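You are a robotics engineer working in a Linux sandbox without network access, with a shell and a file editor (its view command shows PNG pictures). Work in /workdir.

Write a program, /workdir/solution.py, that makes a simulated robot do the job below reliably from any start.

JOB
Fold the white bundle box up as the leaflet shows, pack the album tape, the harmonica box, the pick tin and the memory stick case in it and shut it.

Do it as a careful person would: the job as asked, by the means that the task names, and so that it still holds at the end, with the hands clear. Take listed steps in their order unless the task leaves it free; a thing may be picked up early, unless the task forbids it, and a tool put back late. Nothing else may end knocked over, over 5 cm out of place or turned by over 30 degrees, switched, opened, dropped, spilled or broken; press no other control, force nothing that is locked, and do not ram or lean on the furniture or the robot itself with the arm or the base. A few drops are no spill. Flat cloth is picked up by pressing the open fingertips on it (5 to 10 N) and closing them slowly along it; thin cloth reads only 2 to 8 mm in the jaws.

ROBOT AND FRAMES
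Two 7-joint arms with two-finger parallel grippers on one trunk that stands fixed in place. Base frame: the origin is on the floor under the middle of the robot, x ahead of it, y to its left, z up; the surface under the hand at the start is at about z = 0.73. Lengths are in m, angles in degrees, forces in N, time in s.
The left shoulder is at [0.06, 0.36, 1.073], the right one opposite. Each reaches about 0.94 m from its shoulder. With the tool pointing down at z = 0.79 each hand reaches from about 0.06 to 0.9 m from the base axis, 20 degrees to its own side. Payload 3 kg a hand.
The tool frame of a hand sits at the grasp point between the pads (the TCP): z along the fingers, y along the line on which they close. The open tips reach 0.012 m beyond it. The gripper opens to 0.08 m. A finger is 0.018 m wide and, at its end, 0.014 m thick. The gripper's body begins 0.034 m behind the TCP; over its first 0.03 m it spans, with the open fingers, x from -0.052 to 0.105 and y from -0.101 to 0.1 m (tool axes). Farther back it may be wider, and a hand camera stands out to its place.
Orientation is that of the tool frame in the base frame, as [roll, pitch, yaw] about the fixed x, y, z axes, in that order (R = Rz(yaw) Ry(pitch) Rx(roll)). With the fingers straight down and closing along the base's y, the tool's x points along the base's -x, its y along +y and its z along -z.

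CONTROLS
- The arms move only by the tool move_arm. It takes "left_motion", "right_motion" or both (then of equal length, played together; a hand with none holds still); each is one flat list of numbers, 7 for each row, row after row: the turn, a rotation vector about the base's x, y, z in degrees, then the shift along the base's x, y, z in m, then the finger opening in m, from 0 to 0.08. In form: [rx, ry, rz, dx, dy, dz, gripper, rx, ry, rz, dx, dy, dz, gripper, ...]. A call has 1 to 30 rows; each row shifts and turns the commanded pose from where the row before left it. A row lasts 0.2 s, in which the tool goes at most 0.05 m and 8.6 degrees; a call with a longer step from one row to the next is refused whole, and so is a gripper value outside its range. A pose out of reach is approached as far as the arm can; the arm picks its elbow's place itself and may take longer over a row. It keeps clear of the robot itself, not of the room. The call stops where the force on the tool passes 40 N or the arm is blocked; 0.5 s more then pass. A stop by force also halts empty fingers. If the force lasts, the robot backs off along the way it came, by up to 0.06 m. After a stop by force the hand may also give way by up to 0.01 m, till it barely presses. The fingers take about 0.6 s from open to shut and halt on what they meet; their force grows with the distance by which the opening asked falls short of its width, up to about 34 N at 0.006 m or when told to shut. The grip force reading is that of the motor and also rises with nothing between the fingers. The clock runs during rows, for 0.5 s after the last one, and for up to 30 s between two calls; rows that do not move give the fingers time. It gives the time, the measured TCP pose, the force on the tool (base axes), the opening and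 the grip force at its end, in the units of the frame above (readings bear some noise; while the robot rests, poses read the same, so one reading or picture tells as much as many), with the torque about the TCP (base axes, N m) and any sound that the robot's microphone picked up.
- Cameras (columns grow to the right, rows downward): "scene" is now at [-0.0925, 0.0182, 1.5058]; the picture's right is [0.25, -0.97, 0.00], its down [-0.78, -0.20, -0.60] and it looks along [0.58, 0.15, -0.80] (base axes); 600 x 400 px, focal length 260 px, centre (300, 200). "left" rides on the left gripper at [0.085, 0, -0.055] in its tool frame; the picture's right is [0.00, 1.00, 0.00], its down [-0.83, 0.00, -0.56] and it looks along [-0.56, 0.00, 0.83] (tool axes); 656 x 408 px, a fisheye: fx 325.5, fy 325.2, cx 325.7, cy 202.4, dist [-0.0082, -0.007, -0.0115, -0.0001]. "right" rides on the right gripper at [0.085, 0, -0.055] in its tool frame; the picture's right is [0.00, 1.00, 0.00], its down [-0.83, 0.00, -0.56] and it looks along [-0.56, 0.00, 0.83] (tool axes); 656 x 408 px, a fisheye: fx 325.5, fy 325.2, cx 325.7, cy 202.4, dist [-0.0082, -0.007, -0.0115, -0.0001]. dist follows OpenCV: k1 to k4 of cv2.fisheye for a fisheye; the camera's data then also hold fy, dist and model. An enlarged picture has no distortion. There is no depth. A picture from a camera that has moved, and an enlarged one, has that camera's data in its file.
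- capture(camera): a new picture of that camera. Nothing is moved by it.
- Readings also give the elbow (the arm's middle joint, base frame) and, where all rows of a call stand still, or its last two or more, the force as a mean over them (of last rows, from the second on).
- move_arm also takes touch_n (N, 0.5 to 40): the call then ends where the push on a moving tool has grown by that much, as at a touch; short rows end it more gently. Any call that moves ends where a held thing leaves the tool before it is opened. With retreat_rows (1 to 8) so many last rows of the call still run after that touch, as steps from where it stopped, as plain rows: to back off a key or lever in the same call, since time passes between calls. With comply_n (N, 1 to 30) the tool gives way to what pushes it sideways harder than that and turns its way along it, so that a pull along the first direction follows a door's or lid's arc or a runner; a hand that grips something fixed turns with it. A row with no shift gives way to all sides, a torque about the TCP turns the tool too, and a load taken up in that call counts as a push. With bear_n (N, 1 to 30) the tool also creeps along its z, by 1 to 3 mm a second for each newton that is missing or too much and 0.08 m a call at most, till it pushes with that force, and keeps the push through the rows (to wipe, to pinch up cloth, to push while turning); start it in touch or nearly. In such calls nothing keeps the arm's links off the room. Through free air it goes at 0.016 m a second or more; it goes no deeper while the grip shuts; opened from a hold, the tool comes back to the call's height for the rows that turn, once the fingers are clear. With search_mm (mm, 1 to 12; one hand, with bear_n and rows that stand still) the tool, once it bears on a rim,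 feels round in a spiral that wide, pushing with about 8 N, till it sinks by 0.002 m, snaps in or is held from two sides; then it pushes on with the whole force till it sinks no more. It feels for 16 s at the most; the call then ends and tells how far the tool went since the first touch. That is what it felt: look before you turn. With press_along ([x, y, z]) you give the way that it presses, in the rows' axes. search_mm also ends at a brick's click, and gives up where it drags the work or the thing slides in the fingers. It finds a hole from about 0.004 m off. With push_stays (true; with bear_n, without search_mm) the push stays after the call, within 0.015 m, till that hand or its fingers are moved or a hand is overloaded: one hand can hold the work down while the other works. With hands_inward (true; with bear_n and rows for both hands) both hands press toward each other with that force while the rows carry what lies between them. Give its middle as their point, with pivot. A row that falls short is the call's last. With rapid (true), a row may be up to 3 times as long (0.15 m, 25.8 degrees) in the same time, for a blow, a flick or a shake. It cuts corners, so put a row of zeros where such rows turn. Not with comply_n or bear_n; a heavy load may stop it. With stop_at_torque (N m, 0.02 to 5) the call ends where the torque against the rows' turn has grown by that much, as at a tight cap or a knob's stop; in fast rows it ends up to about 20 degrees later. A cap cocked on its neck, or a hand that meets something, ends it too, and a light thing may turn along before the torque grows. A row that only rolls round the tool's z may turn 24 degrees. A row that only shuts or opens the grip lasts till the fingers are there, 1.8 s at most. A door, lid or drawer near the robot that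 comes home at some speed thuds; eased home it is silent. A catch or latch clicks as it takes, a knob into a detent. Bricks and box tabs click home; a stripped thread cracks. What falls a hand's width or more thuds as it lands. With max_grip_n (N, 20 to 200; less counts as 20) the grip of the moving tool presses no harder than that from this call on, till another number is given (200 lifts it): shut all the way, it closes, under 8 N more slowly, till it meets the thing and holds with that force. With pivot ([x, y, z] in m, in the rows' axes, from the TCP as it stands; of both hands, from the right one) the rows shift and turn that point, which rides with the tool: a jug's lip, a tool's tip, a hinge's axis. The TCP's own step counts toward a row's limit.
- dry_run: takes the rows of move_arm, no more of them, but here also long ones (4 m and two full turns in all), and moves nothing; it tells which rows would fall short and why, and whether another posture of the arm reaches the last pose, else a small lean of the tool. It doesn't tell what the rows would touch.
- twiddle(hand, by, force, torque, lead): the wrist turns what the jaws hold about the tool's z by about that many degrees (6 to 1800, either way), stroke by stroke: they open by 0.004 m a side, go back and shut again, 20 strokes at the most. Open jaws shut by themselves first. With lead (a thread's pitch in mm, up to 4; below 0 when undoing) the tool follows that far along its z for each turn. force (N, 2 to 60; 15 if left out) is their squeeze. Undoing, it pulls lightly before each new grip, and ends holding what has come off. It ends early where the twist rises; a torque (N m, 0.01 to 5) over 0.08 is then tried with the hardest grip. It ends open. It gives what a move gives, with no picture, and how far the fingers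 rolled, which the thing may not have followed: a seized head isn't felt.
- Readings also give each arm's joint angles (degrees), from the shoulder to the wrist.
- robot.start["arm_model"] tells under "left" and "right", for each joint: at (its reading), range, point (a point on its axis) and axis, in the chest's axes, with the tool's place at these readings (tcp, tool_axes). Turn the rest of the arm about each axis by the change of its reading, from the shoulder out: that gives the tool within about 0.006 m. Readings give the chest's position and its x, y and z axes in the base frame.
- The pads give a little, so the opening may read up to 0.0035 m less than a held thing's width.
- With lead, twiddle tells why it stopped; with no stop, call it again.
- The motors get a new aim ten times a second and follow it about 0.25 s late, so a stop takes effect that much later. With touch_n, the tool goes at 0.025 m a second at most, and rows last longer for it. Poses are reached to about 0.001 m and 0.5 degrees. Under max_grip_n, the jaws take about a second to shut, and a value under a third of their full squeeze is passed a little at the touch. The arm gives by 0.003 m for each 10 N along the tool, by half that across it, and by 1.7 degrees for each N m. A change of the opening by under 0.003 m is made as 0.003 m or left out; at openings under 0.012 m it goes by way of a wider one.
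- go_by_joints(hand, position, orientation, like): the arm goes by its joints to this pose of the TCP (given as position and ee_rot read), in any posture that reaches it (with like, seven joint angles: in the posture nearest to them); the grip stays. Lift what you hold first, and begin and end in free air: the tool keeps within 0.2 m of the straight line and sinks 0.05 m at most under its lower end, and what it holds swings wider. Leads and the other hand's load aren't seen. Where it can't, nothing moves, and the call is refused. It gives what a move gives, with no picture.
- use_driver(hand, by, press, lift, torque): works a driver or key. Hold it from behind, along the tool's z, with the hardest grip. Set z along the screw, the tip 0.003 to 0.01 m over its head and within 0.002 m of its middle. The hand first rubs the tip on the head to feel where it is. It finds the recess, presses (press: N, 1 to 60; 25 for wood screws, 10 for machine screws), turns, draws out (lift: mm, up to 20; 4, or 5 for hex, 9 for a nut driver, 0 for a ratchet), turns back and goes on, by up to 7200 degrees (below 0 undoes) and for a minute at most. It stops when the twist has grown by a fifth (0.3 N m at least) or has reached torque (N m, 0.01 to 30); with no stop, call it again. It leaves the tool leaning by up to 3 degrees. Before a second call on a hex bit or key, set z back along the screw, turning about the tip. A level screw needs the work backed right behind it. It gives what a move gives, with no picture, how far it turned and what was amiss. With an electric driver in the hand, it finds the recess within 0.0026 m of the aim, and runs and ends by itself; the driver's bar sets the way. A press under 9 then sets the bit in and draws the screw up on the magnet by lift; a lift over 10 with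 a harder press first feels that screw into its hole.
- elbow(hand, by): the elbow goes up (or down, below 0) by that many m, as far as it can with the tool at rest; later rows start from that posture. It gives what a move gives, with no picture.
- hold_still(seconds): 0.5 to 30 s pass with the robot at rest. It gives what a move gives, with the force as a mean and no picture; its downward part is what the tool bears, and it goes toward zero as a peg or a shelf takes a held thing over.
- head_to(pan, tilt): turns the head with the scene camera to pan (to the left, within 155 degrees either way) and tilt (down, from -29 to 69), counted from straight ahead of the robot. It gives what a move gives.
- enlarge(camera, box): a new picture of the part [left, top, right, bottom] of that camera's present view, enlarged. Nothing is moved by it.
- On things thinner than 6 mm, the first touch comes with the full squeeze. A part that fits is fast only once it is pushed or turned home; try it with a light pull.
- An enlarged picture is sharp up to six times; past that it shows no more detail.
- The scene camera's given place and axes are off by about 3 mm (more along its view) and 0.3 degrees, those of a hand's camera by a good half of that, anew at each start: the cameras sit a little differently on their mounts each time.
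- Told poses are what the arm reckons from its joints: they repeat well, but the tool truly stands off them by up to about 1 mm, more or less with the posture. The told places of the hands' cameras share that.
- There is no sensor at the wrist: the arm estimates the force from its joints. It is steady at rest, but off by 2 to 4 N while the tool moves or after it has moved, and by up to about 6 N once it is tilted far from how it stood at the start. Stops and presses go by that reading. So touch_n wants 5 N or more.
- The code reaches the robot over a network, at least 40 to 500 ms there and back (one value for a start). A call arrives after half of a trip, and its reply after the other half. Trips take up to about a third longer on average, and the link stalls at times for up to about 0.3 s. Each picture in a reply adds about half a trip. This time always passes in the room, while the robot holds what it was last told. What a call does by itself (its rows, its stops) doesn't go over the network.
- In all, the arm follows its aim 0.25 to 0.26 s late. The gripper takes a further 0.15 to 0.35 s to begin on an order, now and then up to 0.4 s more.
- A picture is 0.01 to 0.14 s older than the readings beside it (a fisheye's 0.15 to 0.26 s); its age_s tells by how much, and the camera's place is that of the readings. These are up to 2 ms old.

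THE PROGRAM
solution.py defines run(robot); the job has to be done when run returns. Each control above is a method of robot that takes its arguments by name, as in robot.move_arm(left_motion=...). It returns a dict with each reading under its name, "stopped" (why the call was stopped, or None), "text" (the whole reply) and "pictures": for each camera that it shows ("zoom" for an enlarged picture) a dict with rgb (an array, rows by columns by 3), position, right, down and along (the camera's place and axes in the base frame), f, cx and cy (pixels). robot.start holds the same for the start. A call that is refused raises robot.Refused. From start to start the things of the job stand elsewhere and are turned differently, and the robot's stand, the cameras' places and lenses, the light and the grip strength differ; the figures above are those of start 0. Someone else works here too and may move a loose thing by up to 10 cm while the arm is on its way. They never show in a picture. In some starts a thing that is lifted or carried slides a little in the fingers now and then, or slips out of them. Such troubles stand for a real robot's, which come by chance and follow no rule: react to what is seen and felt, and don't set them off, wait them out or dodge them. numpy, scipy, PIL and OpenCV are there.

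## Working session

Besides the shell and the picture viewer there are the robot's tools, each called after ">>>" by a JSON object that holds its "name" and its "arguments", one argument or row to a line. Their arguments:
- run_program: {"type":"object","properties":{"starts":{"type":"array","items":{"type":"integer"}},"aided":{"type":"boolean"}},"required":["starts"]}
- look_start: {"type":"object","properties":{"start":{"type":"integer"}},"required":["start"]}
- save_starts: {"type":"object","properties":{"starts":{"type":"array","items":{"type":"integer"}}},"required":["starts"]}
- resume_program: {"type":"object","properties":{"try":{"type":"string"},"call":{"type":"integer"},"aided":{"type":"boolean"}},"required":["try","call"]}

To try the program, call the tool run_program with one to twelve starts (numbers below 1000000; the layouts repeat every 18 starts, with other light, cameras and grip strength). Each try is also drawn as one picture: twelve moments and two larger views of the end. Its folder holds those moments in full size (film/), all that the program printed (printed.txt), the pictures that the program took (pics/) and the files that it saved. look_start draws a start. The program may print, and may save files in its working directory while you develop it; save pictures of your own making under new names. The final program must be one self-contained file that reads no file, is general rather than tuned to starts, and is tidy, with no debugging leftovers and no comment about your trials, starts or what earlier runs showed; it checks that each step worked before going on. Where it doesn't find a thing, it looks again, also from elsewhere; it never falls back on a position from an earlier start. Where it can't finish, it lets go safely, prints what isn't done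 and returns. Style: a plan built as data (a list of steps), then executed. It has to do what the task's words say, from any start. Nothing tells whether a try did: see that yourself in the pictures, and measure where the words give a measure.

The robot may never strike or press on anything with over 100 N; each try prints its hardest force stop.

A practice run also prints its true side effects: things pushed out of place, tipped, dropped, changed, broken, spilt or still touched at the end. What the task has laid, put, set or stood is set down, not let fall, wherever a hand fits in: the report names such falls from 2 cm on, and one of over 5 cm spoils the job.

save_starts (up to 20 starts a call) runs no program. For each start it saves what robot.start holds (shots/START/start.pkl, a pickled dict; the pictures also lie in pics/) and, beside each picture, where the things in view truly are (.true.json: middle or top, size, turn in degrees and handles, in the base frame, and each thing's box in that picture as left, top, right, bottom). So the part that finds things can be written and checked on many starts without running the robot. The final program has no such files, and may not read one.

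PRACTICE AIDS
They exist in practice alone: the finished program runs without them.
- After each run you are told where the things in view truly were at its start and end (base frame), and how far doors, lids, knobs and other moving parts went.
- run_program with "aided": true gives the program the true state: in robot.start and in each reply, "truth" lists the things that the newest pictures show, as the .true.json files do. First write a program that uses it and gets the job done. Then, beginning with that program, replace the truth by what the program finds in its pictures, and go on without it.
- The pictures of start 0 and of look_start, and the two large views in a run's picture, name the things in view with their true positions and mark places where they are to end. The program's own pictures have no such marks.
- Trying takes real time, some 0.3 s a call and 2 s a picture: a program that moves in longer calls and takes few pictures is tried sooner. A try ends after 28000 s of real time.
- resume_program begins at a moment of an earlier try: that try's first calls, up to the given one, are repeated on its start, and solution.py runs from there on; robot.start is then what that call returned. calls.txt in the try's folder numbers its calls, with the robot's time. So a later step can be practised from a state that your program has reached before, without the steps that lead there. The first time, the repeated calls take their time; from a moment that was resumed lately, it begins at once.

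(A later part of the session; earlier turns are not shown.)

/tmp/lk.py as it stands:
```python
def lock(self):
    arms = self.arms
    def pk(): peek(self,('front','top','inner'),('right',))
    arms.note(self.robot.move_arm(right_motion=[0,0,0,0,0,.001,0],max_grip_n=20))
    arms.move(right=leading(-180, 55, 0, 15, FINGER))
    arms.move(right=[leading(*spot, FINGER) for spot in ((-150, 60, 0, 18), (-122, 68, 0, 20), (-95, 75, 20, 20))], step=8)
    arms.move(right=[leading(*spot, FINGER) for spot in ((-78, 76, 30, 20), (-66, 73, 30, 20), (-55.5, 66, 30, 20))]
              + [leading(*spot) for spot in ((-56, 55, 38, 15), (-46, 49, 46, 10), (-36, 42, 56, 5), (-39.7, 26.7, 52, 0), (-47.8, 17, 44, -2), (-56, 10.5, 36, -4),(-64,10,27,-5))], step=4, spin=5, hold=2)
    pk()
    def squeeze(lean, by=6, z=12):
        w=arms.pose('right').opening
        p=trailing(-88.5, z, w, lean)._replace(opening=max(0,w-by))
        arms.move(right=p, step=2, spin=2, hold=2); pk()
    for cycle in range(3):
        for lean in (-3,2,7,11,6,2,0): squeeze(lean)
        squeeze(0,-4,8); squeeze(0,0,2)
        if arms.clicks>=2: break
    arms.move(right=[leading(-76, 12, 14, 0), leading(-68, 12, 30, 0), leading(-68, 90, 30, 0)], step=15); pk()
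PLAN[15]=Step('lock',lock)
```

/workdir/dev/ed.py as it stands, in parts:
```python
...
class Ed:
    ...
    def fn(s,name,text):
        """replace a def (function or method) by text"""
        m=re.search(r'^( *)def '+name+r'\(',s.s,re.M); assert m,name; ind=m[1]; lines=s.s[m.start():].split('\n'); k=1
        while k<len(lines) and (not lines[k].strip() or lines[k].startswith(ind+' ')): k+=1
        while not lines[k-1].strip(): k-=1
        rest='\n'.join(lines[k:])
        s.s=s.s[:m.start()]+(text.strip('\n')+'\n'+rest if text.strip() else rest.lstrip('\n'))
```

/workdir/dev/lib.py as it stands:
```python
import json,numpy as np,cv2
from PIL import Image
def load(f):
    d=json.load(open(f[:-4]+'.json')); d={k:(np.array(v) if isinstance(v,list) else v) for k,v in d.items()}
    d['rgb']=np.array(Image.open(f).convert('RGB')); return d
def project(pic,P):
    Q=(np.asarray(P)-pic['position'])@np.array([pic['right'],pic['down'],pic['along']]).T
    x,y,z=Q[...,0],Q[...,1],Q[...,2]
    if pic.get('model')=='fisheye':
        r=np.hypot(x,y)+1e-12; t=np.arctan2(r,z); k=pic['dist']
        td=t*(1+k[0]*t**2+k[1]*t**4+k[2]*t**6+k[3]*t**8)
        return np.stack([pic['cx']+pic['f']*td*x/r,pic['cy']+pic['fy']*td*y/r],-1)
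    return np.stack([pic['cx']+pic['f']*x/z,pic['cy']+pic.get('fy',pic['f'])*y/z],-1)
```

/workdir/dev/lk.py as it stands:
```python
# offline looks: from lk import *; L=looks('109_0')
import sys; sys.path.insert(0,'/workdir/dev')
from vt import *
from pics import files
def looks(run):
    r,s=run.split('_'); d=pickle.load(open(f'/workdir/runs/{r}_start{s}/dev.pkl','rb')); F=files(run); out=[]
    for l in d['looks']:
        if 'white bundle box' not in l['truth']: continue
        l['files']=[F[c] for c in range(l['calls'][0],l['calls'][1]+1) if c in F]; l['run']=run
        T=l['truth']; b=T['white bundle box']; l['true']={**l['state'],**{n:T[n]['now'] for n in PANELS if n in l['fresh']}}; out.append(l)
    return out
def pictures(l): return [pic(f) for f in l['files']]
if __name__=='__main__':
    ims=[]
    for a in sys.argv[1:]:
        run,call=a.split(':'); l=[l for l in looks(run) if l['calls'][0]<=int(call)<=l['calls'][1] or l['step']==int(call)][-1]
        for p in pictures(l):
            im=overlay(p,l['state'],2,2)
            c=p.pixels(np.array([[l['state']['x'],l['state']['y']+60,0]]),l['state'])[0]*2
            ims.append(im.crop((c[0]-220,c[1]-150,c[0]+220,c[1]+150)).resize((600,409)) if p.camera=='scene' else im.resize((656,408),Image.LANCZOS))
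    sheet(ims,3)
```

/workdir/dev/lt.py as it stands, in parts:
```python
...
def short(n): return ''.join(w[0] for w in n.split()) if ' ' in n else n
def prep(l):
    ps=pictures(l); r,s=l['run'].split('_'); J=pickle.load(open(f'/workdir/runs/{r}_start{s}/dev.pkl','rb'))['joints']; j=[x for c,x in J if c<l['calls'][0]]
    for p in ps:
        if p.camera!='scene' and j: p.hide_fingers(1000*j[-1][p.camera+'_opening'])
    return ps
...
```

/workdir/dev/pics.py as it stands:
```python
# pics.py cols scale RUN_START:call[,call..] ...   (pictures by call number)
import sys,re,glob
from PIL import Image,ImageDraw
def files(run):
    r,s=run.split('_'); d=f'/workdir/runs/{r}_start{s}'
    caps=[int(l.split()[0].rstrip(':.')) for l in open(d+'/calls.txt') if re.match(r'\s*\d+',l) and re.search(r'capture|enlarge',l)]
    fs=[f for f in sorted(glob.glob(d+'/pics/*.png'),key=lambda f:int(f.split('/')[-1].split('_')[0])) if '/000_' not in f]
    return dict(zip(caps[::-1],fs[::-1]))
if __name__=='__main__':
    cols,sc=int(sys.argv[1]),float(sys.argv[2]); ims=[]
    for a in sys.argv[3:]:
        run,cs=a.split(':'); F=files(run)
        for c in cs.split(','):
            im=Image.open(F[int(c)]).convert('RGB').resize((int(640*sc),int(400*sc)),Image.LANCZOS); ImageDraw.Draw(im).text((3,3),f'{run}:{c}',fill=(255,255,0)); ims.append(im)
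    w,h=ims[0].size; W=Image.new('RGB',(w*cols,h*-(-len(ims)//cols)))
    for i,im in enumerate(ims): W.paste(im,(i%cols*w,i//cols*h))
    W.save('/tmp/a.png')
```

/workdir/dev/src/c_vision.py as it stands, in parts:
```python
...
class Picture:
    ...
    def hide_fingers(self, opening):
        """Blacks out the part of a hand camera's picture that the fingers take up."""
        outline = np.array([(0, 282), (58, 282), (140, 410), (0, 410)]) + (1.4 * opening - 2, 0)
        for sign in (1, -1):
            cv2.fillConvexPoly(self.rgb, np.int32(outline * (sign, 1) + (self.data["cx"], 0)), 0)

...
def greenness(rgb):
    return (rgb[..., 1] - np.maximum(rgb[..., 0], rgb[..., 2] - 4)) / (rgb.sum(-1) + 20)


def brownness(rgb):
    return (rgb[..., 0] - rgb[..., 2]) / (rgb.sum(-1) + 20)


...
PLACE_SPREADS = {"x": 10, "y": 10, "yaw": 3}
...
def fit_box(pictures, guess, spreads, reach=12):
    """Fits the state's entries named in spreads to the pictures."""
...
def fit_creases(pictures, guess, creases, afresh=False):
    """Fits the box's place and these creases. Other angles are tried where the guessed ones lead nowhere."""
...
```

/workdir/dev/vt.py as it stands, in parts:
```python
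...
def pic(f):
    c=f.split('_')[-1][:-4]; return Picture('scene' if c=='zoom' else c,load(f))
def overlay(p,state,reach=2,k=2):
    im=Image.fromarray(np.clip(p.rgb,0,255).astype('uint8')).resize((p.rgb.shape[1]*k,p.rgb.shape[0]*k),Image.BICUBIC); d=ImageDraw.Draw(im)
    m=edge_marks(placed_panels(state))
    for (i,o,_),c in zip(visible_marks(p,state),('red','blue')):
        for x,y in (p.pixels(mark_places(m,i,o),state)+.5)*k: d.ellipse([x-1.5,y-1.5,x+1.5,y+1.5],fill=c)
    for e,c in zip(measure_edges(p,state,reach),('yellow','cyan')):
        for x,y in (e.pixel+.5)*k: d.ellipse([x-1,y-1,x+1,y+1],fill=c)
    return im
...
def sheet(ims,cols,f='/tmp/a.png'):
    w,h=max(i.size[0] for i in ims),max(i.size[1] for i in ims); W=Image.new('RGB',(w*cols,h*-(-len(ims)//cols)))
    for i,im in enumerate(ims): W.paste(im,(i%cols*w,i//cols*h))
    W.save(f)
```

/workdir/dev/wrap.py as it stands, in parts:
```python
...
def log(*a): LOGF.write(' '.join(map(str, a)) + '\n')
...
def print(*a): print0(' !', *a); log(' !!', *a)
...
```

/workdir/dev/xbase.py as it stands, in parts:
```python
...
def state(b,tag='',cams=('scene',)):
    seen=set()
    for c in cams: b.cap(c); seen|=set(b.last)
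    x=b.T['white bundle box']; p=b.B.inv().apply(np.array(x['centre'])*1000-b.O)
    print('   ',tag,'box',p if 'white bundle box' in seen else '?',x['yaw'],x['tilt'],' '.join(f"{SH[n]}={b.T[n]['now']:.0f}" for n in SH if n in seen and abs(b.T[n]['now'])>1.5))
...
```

```bash
cd /workdir; grep -n capture runs/119_start115/calls.txt | awk '{print $1,$2,$3,$4,$5,$6,$7}' | tr '\n' ';' | cut -c1-3000; echo; sed -n 95,125p runs/119_start115/calls.txt | cut -c1-200; cat dev/vt.py
```

```text
1:1 0.5 s capture   ;2:2 1.1 s capture   ;3:3 1.6 s capture   ;5:5 8.2 s capture   ;6:6 8.8 s capture   ;7:7 9.3 s capture   ;12:12 21.4 s capture   ;13:13 21.9 s capture   ;14:14 22.4 s capture   ;19:19 32.3 s capture   ;20:20 32.8 s capture   ;21:21 33.4 s capture   ;22:22 34.6 s capture   ;23:23 35.2 s capture   ;24:24 35.7 s capture   ;30:30 46.0 s capture   ;31:31 46.6 s capture   ;50:50 77.1 s capture   ;51:51 77.7 s capture   ;52:52 78.2 s capture   ;67:67 104.3 s capture   ;68:68 104.8 s capture   ;69:69 105.4 s capture   ;76:76 130.4 s capture   ;77:77 130.9 s capture   ;78:78 131.5 s capture   ;84:84 153.3 s capture   ;85:85 153.8 s capture   ;86:86 154.4 s capture   ;92:92 178.7 s capture   ;93:93 179.3 s capture   ;94:94 179.8 s capture   ;101:101 196.1 s capture   ;102:102 196.7 s capture   ;103:103 197.2 s capture   ;109:109 212.1 s capture   ;110:110 212.7 s capture   ;114:114 226.9 s capture   ;115:115 227.5 s capture   ;122:122 244.5 s capture   ;123:123 245.2 s capture   ;127:127 257.9 s capture   ;128:128 258.4 s capture   ;132:132 273.9 s capture   ;133:133 274.5 s capture   ;140:140 300.4 s capture   ;141:141 301.0 s capture   ;158:158 349.9 s capture   ;159:159 350.5 s capture   ;160:160 351.1 s capture   ;169:169 379.4 s capture   ;170:170 380.0 s capture   ;171:171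 380.5 s capture   ;180:180 410.4 s capture   ;181:181 410.9 s capture   ;182:182 411.4 s capture   ;191:191 442.2 s capture   ;192:192 442.7 s capture   ;193:193 443.2 s capture   ;

95 184.4 s move_arm
96 186.1 s move_arm
97 189.3 s go_by_joints
98 190.5 s move_arm
99 193.9 s go_by_joints
100 195.5 s move_arm
101 196.1 s capture
102 196.7 s capture
103 197.2 s capture
104 199.7 s move_arm
105 201.3 s move_arm
106 203.8 s move_arm
107 209.5 s move_arm
108 211.5 s move_arm
109 212.1 s capture
110 212.7 s capture
111 218.5 s move_arm
112 224.2 s move_arm
113 226.2 s move_arm
114 226.9 s capture
115 227.5 s capture
116 231.0 s move_arm
117 233.8 s move_arm
118 236.9 s move_arm
119 238.8 s move_arm
120 240.8 s move_arm
121 243.8 s move_arm
122 244.5 s capture
123 245.2 s capture
124 249.5 s move_arm
125 255.1 s move_arm
import sys,json,glob,pickle,time
sys.path.insert(0,'/workdir/dev')
from lib import load
for f in sorted(glob.glob('/workdir/dev/src/[a-d]*.py')): exec(compile(open(f).read(),f,'exec'))
from PIL import Image,ImageDraw
np.set_printoptions(precision=1,suppress=True,linewidth=200)
def pic(f):
    c=f.split('_')[-1][:-4]; return Picture('scene' if c=='zoom' else c,load(f))
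def overlay(p,state,reach=2,k=2):
    im=Image.fromarray(np.clip(p.rgb,0,255).astype('uint8')).resize((p.rgb.shape[1]*k,p.rgb.shape[0]*k),Image.BICUBIC); d=ImageDraw.Draw(im)
    m=edge_marks(placed_panels(state))
    for (i,o,_),c in zip(visible_marks(p,state),('red','blue')):
        for x,y in (p.pixels(mark_places(m,i,o),state)+.5)*k: d.ellipse([x-1.5,y-1.5,x+1.5,y+1.5],fill=c)
    for e,c in zip(measure_edges(p,state,reach),('yellow','cyan')):
        for x,y in (e.pixel+.5)*k: d.ellipse([x-1,y-1,x+1,y+1],fill=c)
    return im
def truth(i): return {t['name']:t for c in('scene','left','right') for t in json.load(open(f'/workdir/shots/{i}/pics/000_{c}.true.json'))['things']}
def mounts(*cams): return mount_spreads(cams)
def sheet(ims,cols,f='/tmp/a.png'):
    w,h=max(i.size[0] for i in ims),max(i.size[1] for i in ims); W=Image.new('RGB',(w*cols,h*-(-len(ims)//cols)))
    for i,im in enumerate(ims): W.paste(im,(i%cols*w,i//cols*h))
    W.save(f)
```

```bash
cd /workdir/dev; python3 pics.py 3 0.8 119_115:67,68,69,84,85,86,92,93,94,101,102,103,109,110,122,123,127,128
```

```text
(no output)
```

View /tmp/a.png

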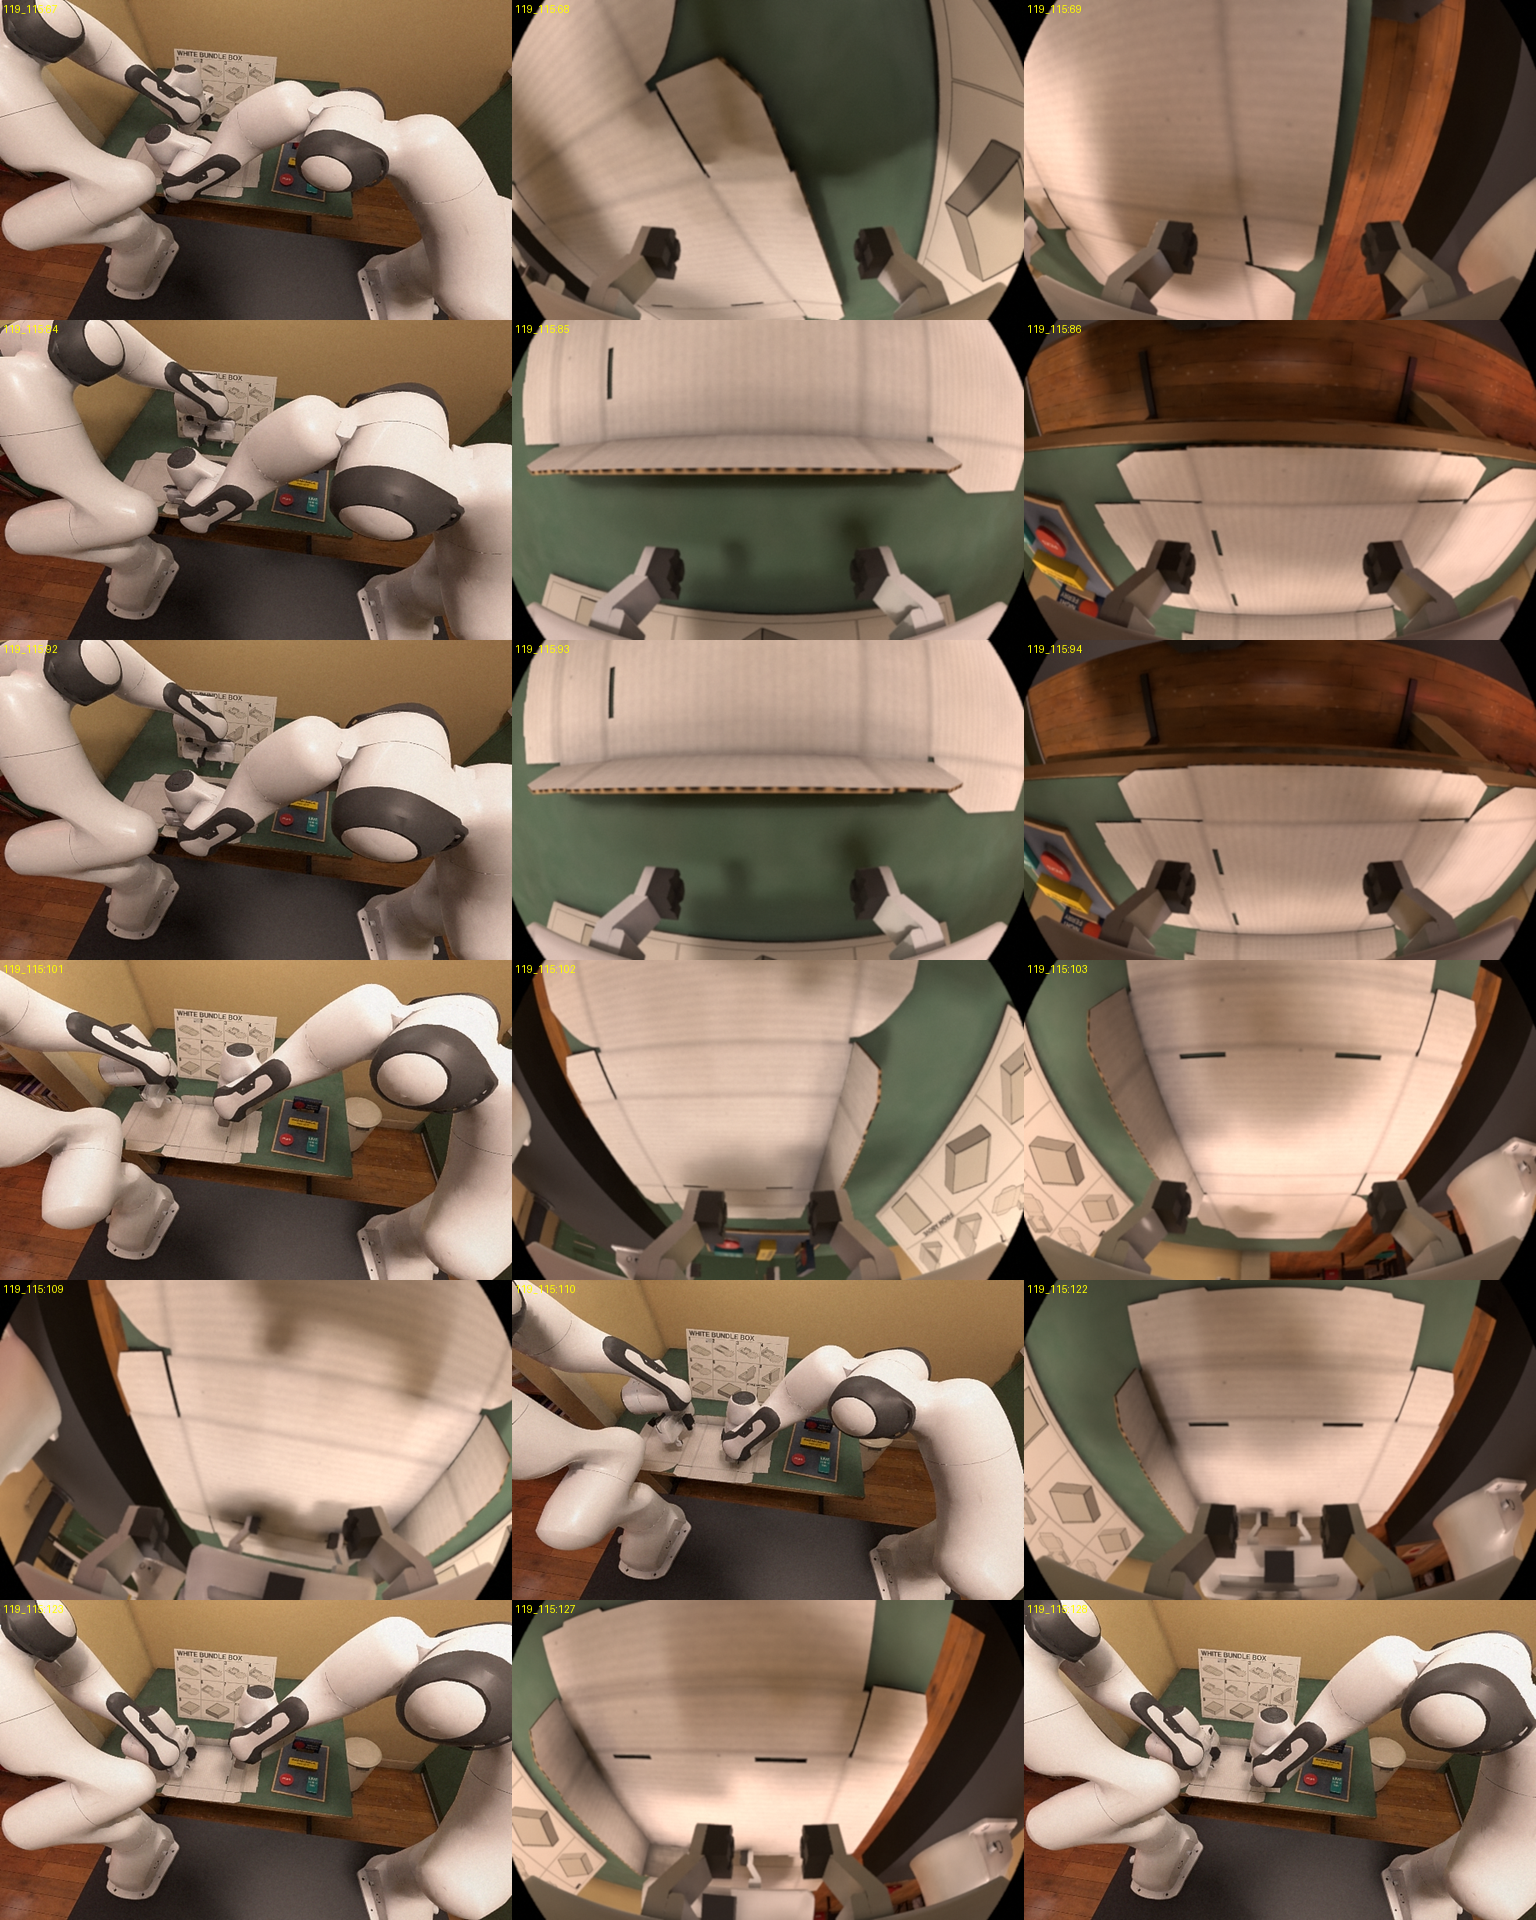

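```bash
cd /workdir/dev; export OMP_NUM_THREADS=1; cat > dst.py <<'E'
import re,glob,sys,collections
D=collections.defaultdict(list)
for f in sorted(sum([glob.glob(f'/workdir/runs/{r}_start*/log.txt') for r in sys.argv[1:]],[])):
    step=None; name=f.split('/')[-2].replace('start','')
    for l in open(f):
        if l.startswith('== '): step=int(l.split()[1])
        if l.startswith(' !!') and ':' in l and 'sprung' not in l: step=-1
        if 'LOOK' in l:
            for n,a,d,t in re.findall(r' (\w+)=(-?\d+)~(\d+)/(\S+)',l): D[step,n].append((int(d),int(a),t,name))
for k in sorted(D):
    v=D[k]; ds=sorted(x[0] for x in v); er=[abs(x[1]-int(x[2])) for x in v if x[2]!='?' and x[0]<6]
    print(k,len(v),'doubts',ds[len(ds)//2],ds[-4:],'err',sorted(er)[-3:],[x[3] for x in v if x[0]>4][:6])
E
python3 dst.py 115 116 120; awk '/== 5 /,/== 8 /' ../runs/115_start43/log.txt | cut -c1-150 | sed -n 15,62p
```

```text
(-1, 'fs') 4 doubts 1 [1, 1, 1, 1] err [] []
(-1, 'ns') 4 doubts 3 [2, 2, 3, 3] err [0, 1, 2] []
(4, 'fs') 21 doubts 1 [2, 2, 3, 3] err [2, 2, 2] []
(5, 'ns') 32 doubts 2 [14, 14, 14, 15] err [2, 2, 2] ['115_27', '115_32', '116_28', '116_48']
(7, 'fs') 24 doubts 0 [1, 1, 1, 2] err [28, 33, 34] []
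(8, 'ns') 21 doubts 1 [1, 1, 1, 1] err [2, 2, 3] []
(10, 'nbe') 21 doubts 2 [2, 2, 3, 3] err [3, 3, 4] []
(10, 'ns') 21 doubts 1 [2, 2, 3, 3] err [1, 1, 2] []
(11, 'fbe') 21 doubts 3 [4, 4, 4, 7] err [2, 2, 2] ['115_32']
(11, 'fs') 21 doubts 1 [2, 2, 2, 2] err [2, 2, 2] []
(12, 'fs') 21 doubts 1 [1, 1, 1, 1] err [1, 1, 1] []
(12, 'ns') 21 doubts 1 [2, 2, 3, 7] err [3, 4, 4] ['116_48']
(13, 'nfe') 18 doubts 4 [8, 13, 15, 15] err [4, 4, 5] ['115_29', '115_32', '115_37', '116_26', '116_33', '116_38']
(13, 'ns') 18 doubts 2 [4, 5, 8, 13] err [2, 2, 2] ['115_32', '115_40', '116_33']
(14, 'ffe') 18 doubts 4 [13, 14, 14, 14] err [3, 3, 4] ['115_24', '115_31', '115_37', '115_40', '116_26', '116_33']
(14, 'fs') 18 doubts 1 [1, 1, 1, 1] err [1, 1, 1] []
(15, 'front') 18 doubts 1 [2, 2, 2, 2] err [2, 2, 2] []
(15, 'inner') 18 doubts 11 [11, 11, 11, 11] err [] ['115_21', '115_24', '115_27', '115_29', '115_31', '115_32']
(15, 'top') 18 doubts 10 [10, 10, 10, 10] err [] ['115_21', '115_24', '115_27', '115_29', '115_31', '115_32']
(17, 'fbe') 1 doubts 1 [1] err [] []
(17, 'ffe') 1 doubts 1 [1] err [5] []
(17, 'front') 19 doubts 1 [2, 2, 2, 2] err [3, 4, 8] []
(17, 'inner') 18 doubts 15 [15, 15, 15, 15] err [] ['115_21', '115_24', '115_27', '115_29', '115_31', '115_32']
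(17, 'nbe') 1 doubts 10 [10] err [] ['115_37']
(17, 'nfe') 1 doubts 1 [1] err [4] []
(17, 'top') 18 doubts 15 [15, 15, 15, 15] err [] ['115_21', '115_24', '115_27', '115_29', '115_31', '115_32']
(21, 'fw') 18 doubts 1 [1, 1, 1, 1] err [1, 1, 1] []
(22, 'nw') 18 doubts 1 [3, 3, 3, 4] err [4, 5, 8] []
(24, 'fw') 18 doubts 1 [1, 1, 1, 1] err [1, 1, 1] []
(25, 'nw') 19 doubts 2 [14, 15, 15, 15] err [2, 2, 3] ['115_37', '116_28', '116_38', '116_48']
(27, 'back') 18 doubts 1 [1, 2, 2, 2] err [3, 5, 5] []
(27, 'flap') 18 doubts 1 [1, 1, 1, 1] err [0, 1, 1] []
(27, 'lid') 18 doubts 2 [2, 2, 2, 2] err [3, 4, 6] []
(28, 'back') 18 doubts 2 [2, 2, 2, 2] err [3, 3, 5] []
(28, 'lid') 18 doubts 2 [2, 2, 2, 3] err [3, 4, 5] []
(34, 'back') 28 doubts 1 [1, 1, 1, 2] err [3, 4, 5] []
(34, 'lid') 28 doubts 1 [2, 2, 2, 2] err [5, 5, 5] []
(35, 'back') 14 doubts 0 [1, 1, 1, 1] err [2, 3, 4] []
(35, 'lid') 14 doubts 1 [1, 1, 1, 2] err [9, 9, 11] []
   LOOK n120-0 d0.5 1s 68 err -0.6 0.9 yaw 1.0/1 ns=6~2/6
== 6 turn the hands (call 68)
   69 move t95.1 l p[179.6  27.7  83. ] f[ 0.1  0.6 -0.2] g76.0/0 r p[-178.6  -27.1   48.9] f[ 1.1  0.7 -0.9] g76.0/0 
== 7 raise the far side (call 69)
   70 move t96.4 l p[173.   27.3  24.7] f[0.9 0.2 0.8] g76.0/0 r p[-178.8  -27.2   15.8] f[0.7 0.2 0.8] g76.0/0 
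   71 move t98.2 l p[161.4  28.1  18. ] f[1.  0.4 0.1] g76.0/0 r p[-178.   -27.1    9.8] f[-20.3  -3.6  10.2] g76.3/3 
   72 move t104.7 l p[84.4 27.6 43.1] f[0.  0.4 1.8] g76.0/0 r p[-177.9  -27.1    9.8] f[-20.   -4.5  11.2] g76.3/2 
   73 hold t110.4 l p[84.5 27.7 43.2] f[0.  0.4 1.8] g76.0/0 r p[-177.9  -27.1    9.8] f[-19.9  -4.1  10.7] g76.3/3 
   74 move t113.7 l p[155.5  28.8  83.3] f[ 0.3 -0.5  0. ] g76.0/0 r p[-177.9  -27.    63.5] f[ 1.   0.3 -1.7] g76.0/0 
   LOOK n112-9 d0.6 1s 77 err -0.7 1.4 yaw 0.8/1 fs=44~2/16
 !! raise the far side: the card has sprung back
   78 move t116.5 l p[172.8  27.8  25.1] f[ 1.1 -0.2  2.2] g76.0/0 r p[-178.4  -26.9   16.3] f[0.4 1.1 0.4] g76.0/0 
   79 move t119.6 l p[149.5  28.8  40.2] f[1.8 0.3 0.2] g76.0/0 r p[-168.4  -27.     6.5] f[-3.7  2.5  0.4] g75.6/0 
   80 move t124.9 l p[84.6 29.1 42.8] f[0.8 0.6 1.9] g76.0/0 r p[-168.3  -27.     6.6] f[-2.1  1.2  0.6] g76.0/0 
   81 hold t130.6 l p[84.7 29.2 42.9] f[0.9 0.7 1.9] g76.0/0 r p[-168.3  -27.     6.6] f[-1.9  1.2  0.4] g76.0/0 
   82 move t133.9 l p[155.6  29.7  84.3] f[ 1.3  0.4 -1.3] g76.0/0 r p[-177.8  -27.6   63.2] f[ 1.3  1.8 -1. ] g76.0/0 
   LOOK n102-11 d0.7 1s 85 err -0.7 1.3 yaw 1.3/1 fs=49~1/16
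 !! raise the far side: the card has sprung back
   86 move t136.8 l p[172.7  29.5  25.6] f[0.5 0.4 1.9] g76.0/0 r p[-178.3  -27.    15.8] f[ 1.7  0.4 -0.6] g76.0/0 
   87 move t140.1 l p[146.6  29.4  43.5] f[ 2.1 -0.2 -0.9] g76.0/0 r p[-167.1  -27.2    6.1] f[ 0.7  1.2 -0.7] g76.0/0 
   88 move t145.0 l p[84.8 28.8 42.4] f[2.  1.2 1.7] g76.0/0 r p[-168.3  -27.2    6.2] f[ 1.1  0.6 -1.3] g76.0/0 
   89 hold t150.7 l p[84.9 28.7 42.4] f[2.2 1.1 2. ] g76.0/0 r p[-168.3  -27.2    6.2] f[ 1.1  0.7 -1.5] g76.0/0 
   90 move t154.0 l p[155.1  28.6  83.8] f[ 2.1 -0.6 -1.4] g76.0/0 r p[-178.1  -27.6   63.5] f[ 1.1  1.2 -1.4] g76.0/0 
   LOOK n90-9 d0.7 0s 93 err -0.6 2.0 yaw 1.7/2 fs=50~1/16
 !! raise the far side: the card has sprung back
 @ [] could not raise the far side
 !! raise the sides: could not raise the far side
   94 move t158.8 l p[156.5  25.7  83.6] f[ 1.7 -0.6 -0.3] g76.0/0 r p[-182.5  -27.8  180.9] f[ 1.9  2.  -1.9] g80.0/0 
   95 move t161.5 l p[160.   26.1 189.9] f[0.8 1.1 0. ] g79.7/0 r p[-182.4  -27.8  180.7] f[ 2.6  2.  -1.8] g80.0/0 
   96 go_b t167.8 l p[ 70.1 249.9 250. ] f[ 1.6  0.5 -0.4] g79.7/0 r p[-182.8  -27.9  180.8] f[ 2.   1.7 -1.1] g80.0/0 
   97 move t169.1 l p[ 70.2 250.1 250. ] f[ 1.2 -0.2  0.4] g59.8/0 r p[-182.8  -27.9  180.8] f[ 1.9  1.3 -0.9] g80.0/0 
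   98 go_b t171.2 l p[ 70.2 250.2 250. ] f[0.8 0.2 0.4] g59.8/0 r p[ -30.7 -128.9  209.9] f[ 1.1  0.9 -0.4] g80.0/0 
   99 move t173.3 l p[ 70.2 250.1 250. ] f[0.8 0.2 0.3] g59.8/0 r p[ -29.5 -130.8  210. ] f[ 0.5  2.  -0.4] g59.8/0 
   LOOK n274-3 d0.3 7s 102 err -0.4 1.0 yaw 1.6/2 ns=4~3/5 fs=16~1/?
== 3 reach the sides (call 102)
   103 go_b t188.3 l p[133.4  50.2 100.8] f[0.1 0.5 0.4] g59.8/0 r p[ -29.5 -130.1  210. ] f[2.  1.4 0.1] g59.8/0 
   104 move t189.6 l p[133.4  50.2 100.8] f[0.1 0.4 0.4] g76.0/0 r p[ -29.5 -130.1  210. ] f[2.  1.3 0. ] g59.8/0 
   105 go_b t191.7 l p[133.3  50.4 100.8] f[0.4 0.3 0.4] g76.0/0 r p[-143.5  -58.3   97.5] f[1.2 1.7 0.5] g59.8/0 
   106 move t192.6 l p[133.4  50.3 100.8] f[0.3 0.3 0.3] g76.0/0 r p[-143.1  -59.5   97.7] f[1.7 1.5 0.5] g59.8/0 
   107 move t193.8 l p[133.2  50.1 100.8] f[ 0.5 -0.1  0.8] g76.0/0 r p[-143.7   30.7   63.4] f[ 0.7 -0.1  0. ] g59.8/0 
== 4 start the far side's crease (call 107)
== 5 start the near side's crease (call 107)
   108 move t195.1 l p[136.2  71.6  43.8] f[1.8 0.5 1.2] g79.7/0 r p[-134.4   49.1   45.7] f[ 0.1  0.9 -0.2] g75.0/0 
   109 move t196.4 l p[136.5  71.5  17.1] f[2.  0.3 1.7] g79.7/0 r p[-133.9   49.6   20.2] f[ 0.8 -0.  -0.1] g75.0/0 
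   110 move t197.7 l p[134.8  71.9  14.1] f[ 4.1 -0.7  5.5] g79.7/0 r p[-131.8   49.4   13. ] f[1.2 0.5 0.9] g75.0/0 
   111 move t199.6 l p[121.1  72.2  14.2] f[ 9.5 -1.3  3.4] g80.0/1 r p[-119.9   49.7   13.8] f[-6.6  0.1 -0.7] g75.6/4 
   112 move t201.3 l p[121.2  72.2  13.7] f[14.5 -1.  20. ] g80.0/1 r p[-119.2   49.8   13.8] f[-12.6   0.7  -0.3] g76.3/7 
   113 move t203.4 l p[121.2  72.2  13.7] f[14.8 -1.  19.7] g80.0/1 r p[-117.2   50.    24.3] f[-14.3  -1.5  -1.7] g76.6/8 
```

```bash
cd /workdir/dev; export OMP_NUM_THREADS=1; cat > lk2.py <<'E'
from lk import *
from lt import prep
ims=[]
for a in sys.argv[1:]:
    run,step,cam=a.split(':'); l=[l for l in looks(run) if l['step']==int(step)][0]
    for p in prep(l):
        if p.camera[0] in cam: ims.append(overlay(p,l['state'],2,2).resize((656,408),Image.LANCZOS))
sheet(ims,3)
E
python3 lk2.py 115_29:13:r 115_37:13:r 116_33:13:r 115_24:14:r 115_37:14:r 116_33:14:r 115_37:25:r 116_28:25:r 115_27:5:r 116_48:12:r 115_32:11:l 115_43:7:l
```

```text
(no output)
```

View /tmp/a.png

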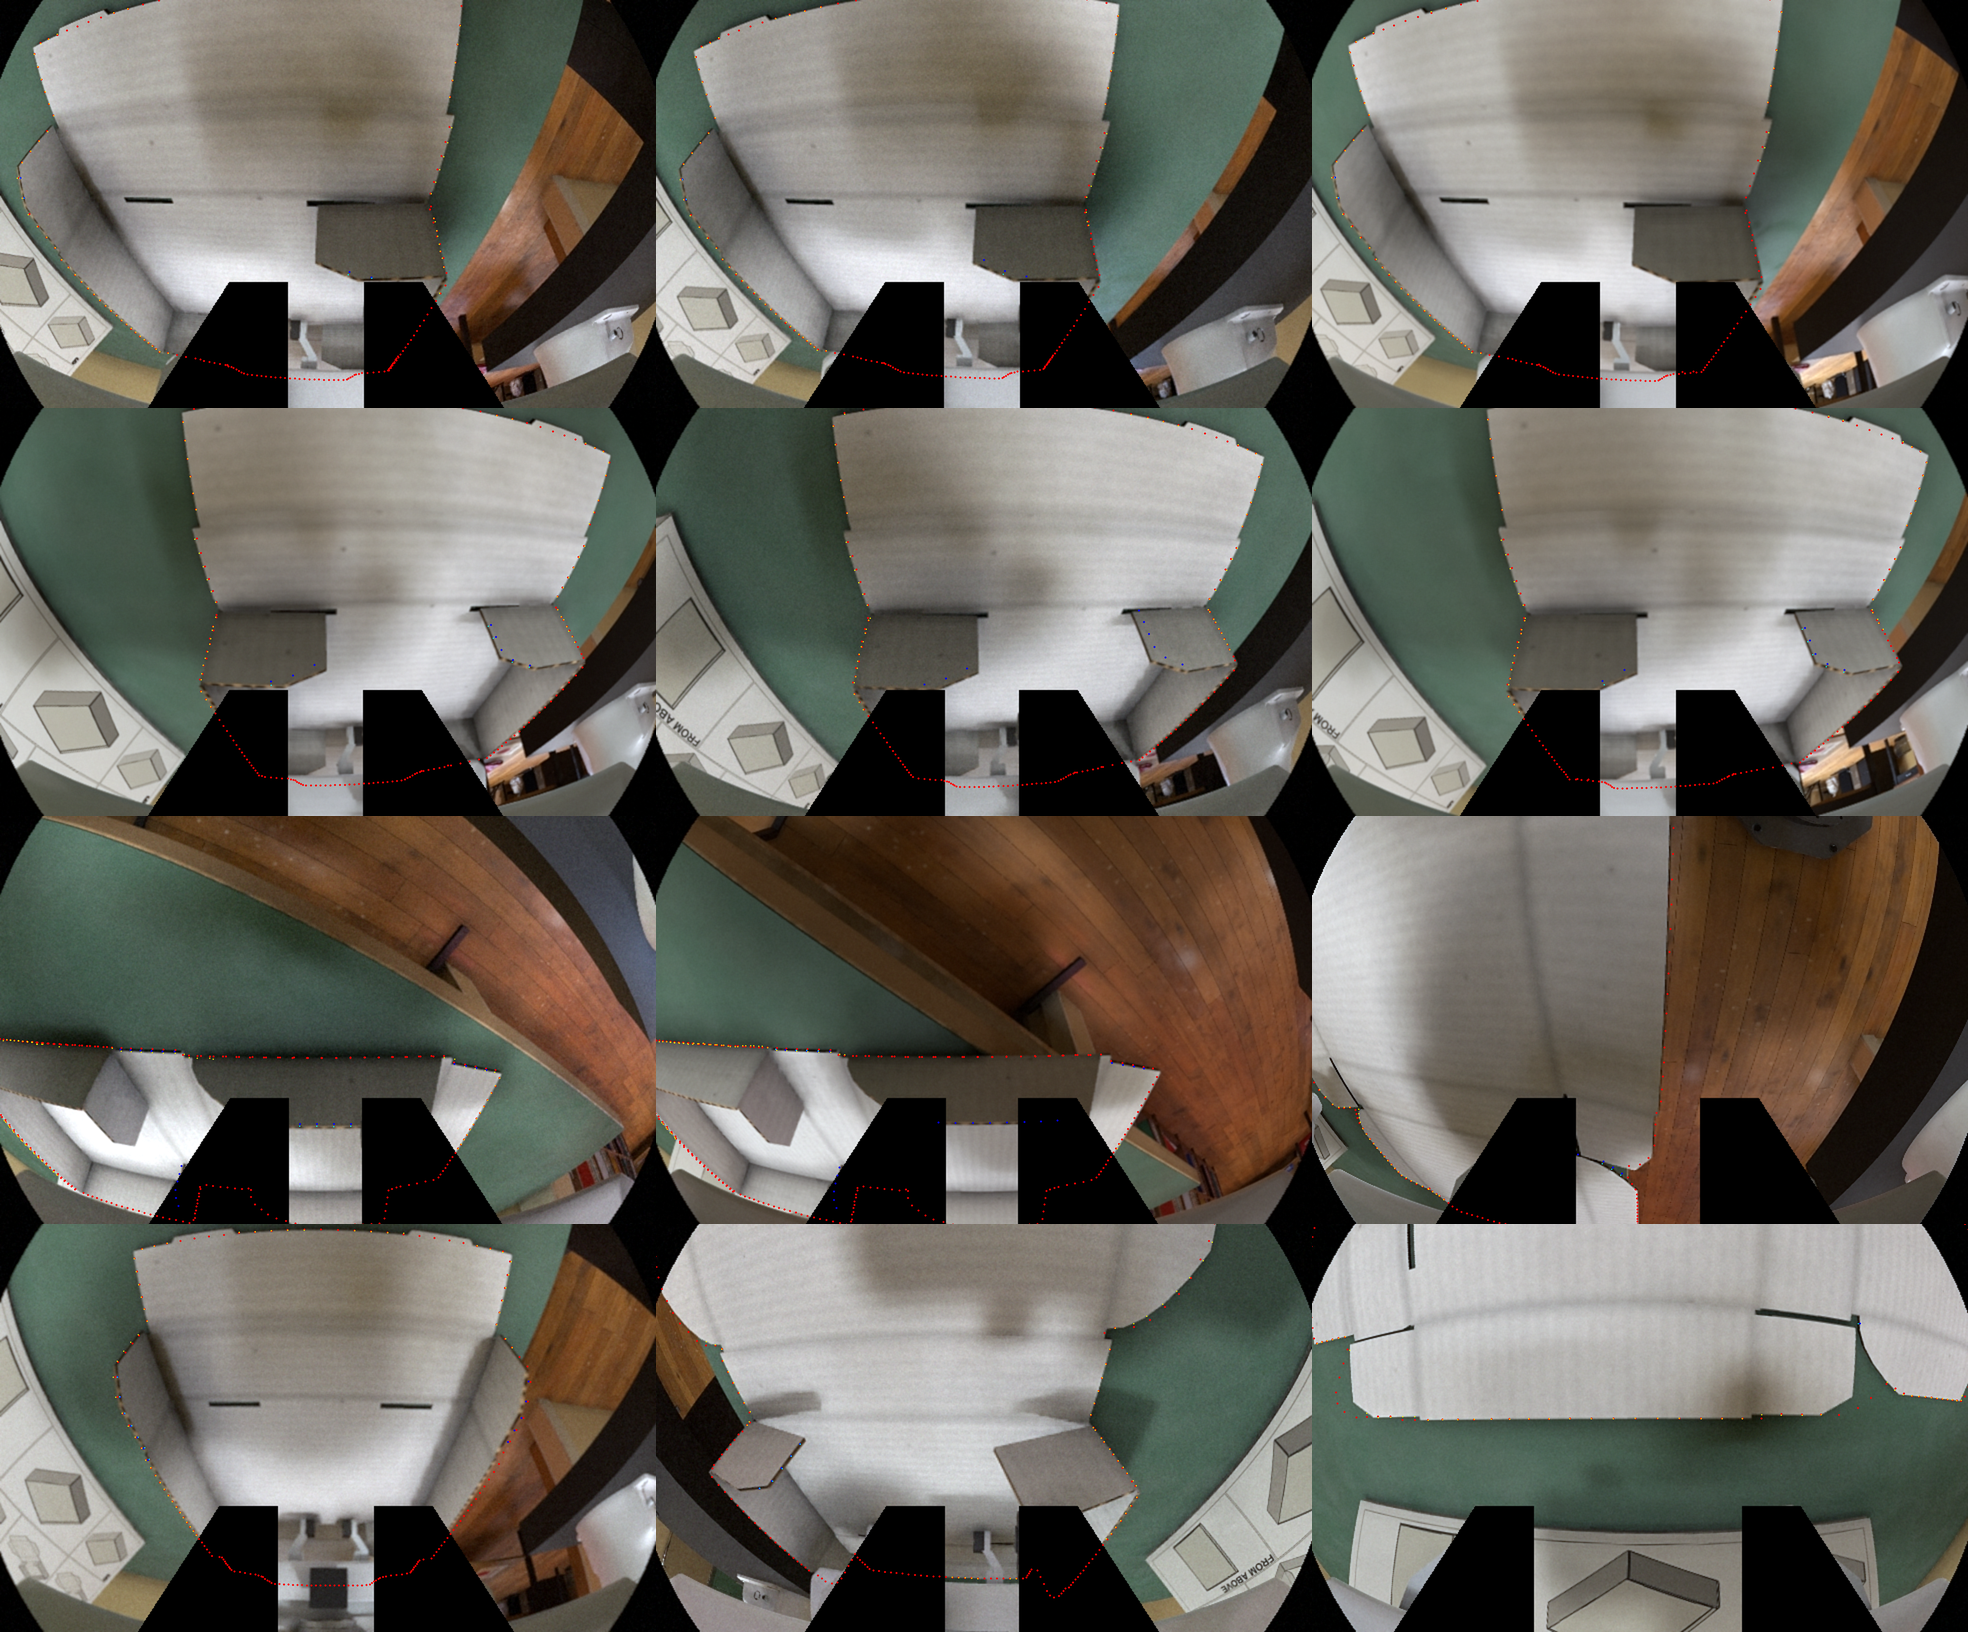

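```bash
cd /workdir/dev; export OMP_NUM_THREADS=1; cp -r src src_v1; nproc; (time python3 lt.py -a $(ls -d ../runs/11[56]_start* ../runs/120_start* | sed 's/.*runs\///; s/start//') > /tmp/lt_old.txt) 2>&1 | grep real; tail -1 /tmp/lt_old.txt; cat ed.py
```

```text
1
real	5m1.726s
615 looks; agreeing pct [ 56.  92. 180.] conflicts [ 0.  10.6 82. ]
import re
class Ed:
    def __init__(s,name):
        import glob; s.p=glob.glob(f'/workdir/dev/src/{name}*.py')[0] if '/' not in name else name; s.s=open(s.p).read()
    def __enter__(s): return s
    def __exit__(s,t,*a):
        if t is None: open(s.p,'w').write(s.s)
    def rep(s,a,b,n=1):
        assert s.s.count(a)==n,(a,s.s.count(a)); s.s=s.s.replace(a,b)
    def fn(s,name,text):
        """replace a def (function or method) by text"""
        m=re.search(r'^( *)def '+name+r'\(',s.s,re.M); assert m,name; ind=m[1]; lines=s.s[m.start():].split('\n'); k=1
        while k<len(lines) and (not lines[k].strip() or lines[k].startswith(ind+' ')): k+=1
        while not lines[k-1].strip(): k-=1
        rest='\n'.join(lines[k:])
        s.s=s.s[:m.start()]+(text.strip('\n')+'\n'+rest if text.strip() else rest.lstrip('\n'))
```

```bash
cd /workdir/dev; export OMP_NUM_THREADS=1; python3 - <<'E'
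from ed import Ed
with Ed('c_') as e:
    e.fn('find_outline','''
def find_outline(profiles, _, allowed):
    """The step from card to the table or the room's floor on each profile, and whether there is a clear one."""
    wood = ndimage.grey_opening(brownness(profiles), size=(1, 15)) / 2 - 0.1
    ground = ndimage.uniform_filter1d(np.clip(np.maximum(greenness(profiles), wood), 0, 0.09), 4, axis=1)
    inner, outer, light = np.roll(ground, 2, 1), np.roll(ground, -3, 1), profiles.min(2)
    step = (outer - inner) * allowed * (np.roll(light, 3, 1) > 45) * (inner < 0.04) * (outer > 0.04)
    rows, best = np.arange(len(profiles))[:, None], step.argmax(1)
    window = np.clip(best[:, None] + np.arange(-4, 4), 0, profiles.shape[1] - 1)
    light = light[rows, window]
    contrast = light[:, 1] - light[:, -1]
    share = np.clip((light - light[:, -1:]) / np.maximum(contrast, 1)[:, None], 0, 1)
    share[:, 0] = 1
    place = np.where(contrast > 30, window[:, 0] - 0.5 + share.sum(1), best)
    return place, step.max(1) > 0.03
''')
E
cat > ft.py <<'E'
# failure-detection tests: wrong (success) guess on looks in which the crease is still low
from lk import *
from lt import prep,short
CASES={7:('near side',82),24:('near wing',92),13:('far front ear',87),10:('far back ear',87),12:('near front ear',87),14:('front',31)}
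def manual():
    L=looks('120_115'); base=[l for l in L if l['step']==8][0]['state']; F=files('119_115'); out=[]
    for calls,cr,extra,op in (((84,85,86),{'near side':82},{},76),((92,93,94),{'near side':82},{},76),((109,110),{'near back ear':87,'near side':66},{},80),((122,123),{'far side':90,'near side':90},{'far back ear':87},36),((127,128),{'near front ear':87,'near side':90},{'far back ear':87,'far side':90},30)):
        ps=[pic(F[c]) for c in calls]
        for p in ps:
            if p.camera!='scene': p.hide_fingers(op)
        f=fit_creases(ps,{**base,'x':402,**extra,**cr},cr); print(calls,f.agreeing,f.conflicting,{short(n):(round(f.state[n]),round(f.doubt[n])) for n in cr},np.array([f.state[k] for k in('x','y','yaw')]))
    for l in looks('115_43'):
        if l['step']==7:
            f=fit_creases(prep(l),l['guess'],l['creases']); print('43',f.agreeing,f.conflicting,round(f.state['far side']),round(f.doubt['far side']),l['truth']['far side']['now'])
if __name__=='__main__':
    manual()
    for a in sys.argv[1:]:
        s=a
        for l in looks(a):
            if l['step'] in CASES and len(l['creases'])<3:
                n,g=CASES[l['step']]; t0=time.process_time(); f=fit_creases(prep(l),{**l['state'],n:g},{n:g})
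                s+=f" {short(n)}={f.state[n]:.0f}~{f.doubt[n]:.0f}/{l['truth'][n]['now']:.0f}" 
        print(s)
E
python3 ft.py 115_27 115_40 116_48
```

```text
(84, 85, 86) 133 1 {'ns': (82, 15)} [406.7 257.9   1.4]
(92, 93, 94) 134 0 {'ns': (82, 15)} [395.7 259.1   1.3]
(109, 110) 91 0 {'nbe': (87, 15), 'ns': (4, 2)} [394.1 258.1   0.8]
(122, 123) 70 0 {'fs': (90, 1), 'ns': (87, 3)} [396.9 259.6   0.8]
(127, 128) 58 0 {'nfe': (87, 15), 'ns': (90, 15)} [395.6 258.9   1.4]
43 116 9 44 2 16.2
43 102 11 49 1 16.1
43 92 9 50 2 16.1
43 278 3 16 1 16.1
43 149 0 77 0 76.9
115_27 ns=82~15/13 fbe=1~2/-1 nfe=87~15/-0 ffe=-3~2/-1 front=0~0/0 nw=92~15/12
115_40 ns=8~1/8 fbe=87~15/0 nfe=87~15/-4 ffe=-1~1/0 front=0~0/0 nw=92~15/11
116_48 ns=82~15/13 fbe=87~15/-1 nfe=87~15/-0 ffe=-1~2/-1 front=0~0/-0 nw=92~15/10
```

```bash
cd /workdir/dev; export OMP_NUM_THREADS=1; cat > ft2.py <<'E'
from lk import *
from lt import prep,short
from ft import CASES
ims=[]
for a in sys.argv[1:]:
    run,step=a.split(':'); l=[l for l in looks(run) if l['step']==int(step)][0]; n,g=CASES[int(step)] if run!='115_43' else ('far side',82); ps=prep(l); s=a+' true %.0f: '%l['truth'][n]['now']
    for ang in (g,0,20,40,60):
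        f=fit_box(ps,{**l['state'],n:ang},{**PLACE_SPREADS,n:15}); s+=f' {ang}->{f.state[n]:.0f}~{f.doubt[n]:.1f} n{f.agreeing}-{f.conflicting};'
    print(s); p=[p for p in ps if p.camera==('left' if step=='10' or run=='115_43' else 'right')][0]
    ims.append(overlay(p,{**l['state'],n:l['truth'][n]['now']},2,2).resize((656,408),Image.LANCZOS))
sheet(ims,3)
E
python3 ft2.py 115_27:7 116_48:7 115_27:12 115_40:10 115_27:24 115_43:7
```

```text
115_27:7 true 13:  82->82~15.0 n165-0; 0->14~2.0 n175-0; 20->14~2.0 n175-0; 40->50~3.1 n168-0; 60->60~15.0 n165-0;
116_48:7 true 13:  82->82~15.0 n110-0; 0->8~2.0 n130-5; 20->9~2.0 n130-7; 40->50~2.8 n111-0; 60->60~15.0 n109-0;
115_27:12 true -0:  87->87~15.0 n107-0; 0->-1~1.4 n111-0; 20->20~15.0 n107-0; 40->40~15.0 n107-0; 60->60~15.0 n107-0;
115_40:10 true 0:  87->87~15.0 n74-0; 0->0~2.3 n82-0; 20->2~2.3 n82-0; 40->2~2.2 n86-0; 60->59~14.9 n79-0;
115_27:24 true 12:  92->92~15.0 n131-3; 0->14~1.2 n135-3; 20->14~1.2 n136-3; 40->14~1.2 n134-3; 60->60~15.0 n131-3;
115_43:7 true 16:  82->44~1.8 n118-8; 0->15~1.3 n150-0; 20->16~1.2 n153-0; 40->42~2.0 n122-9; 60->43~1.9 n121-8;
```

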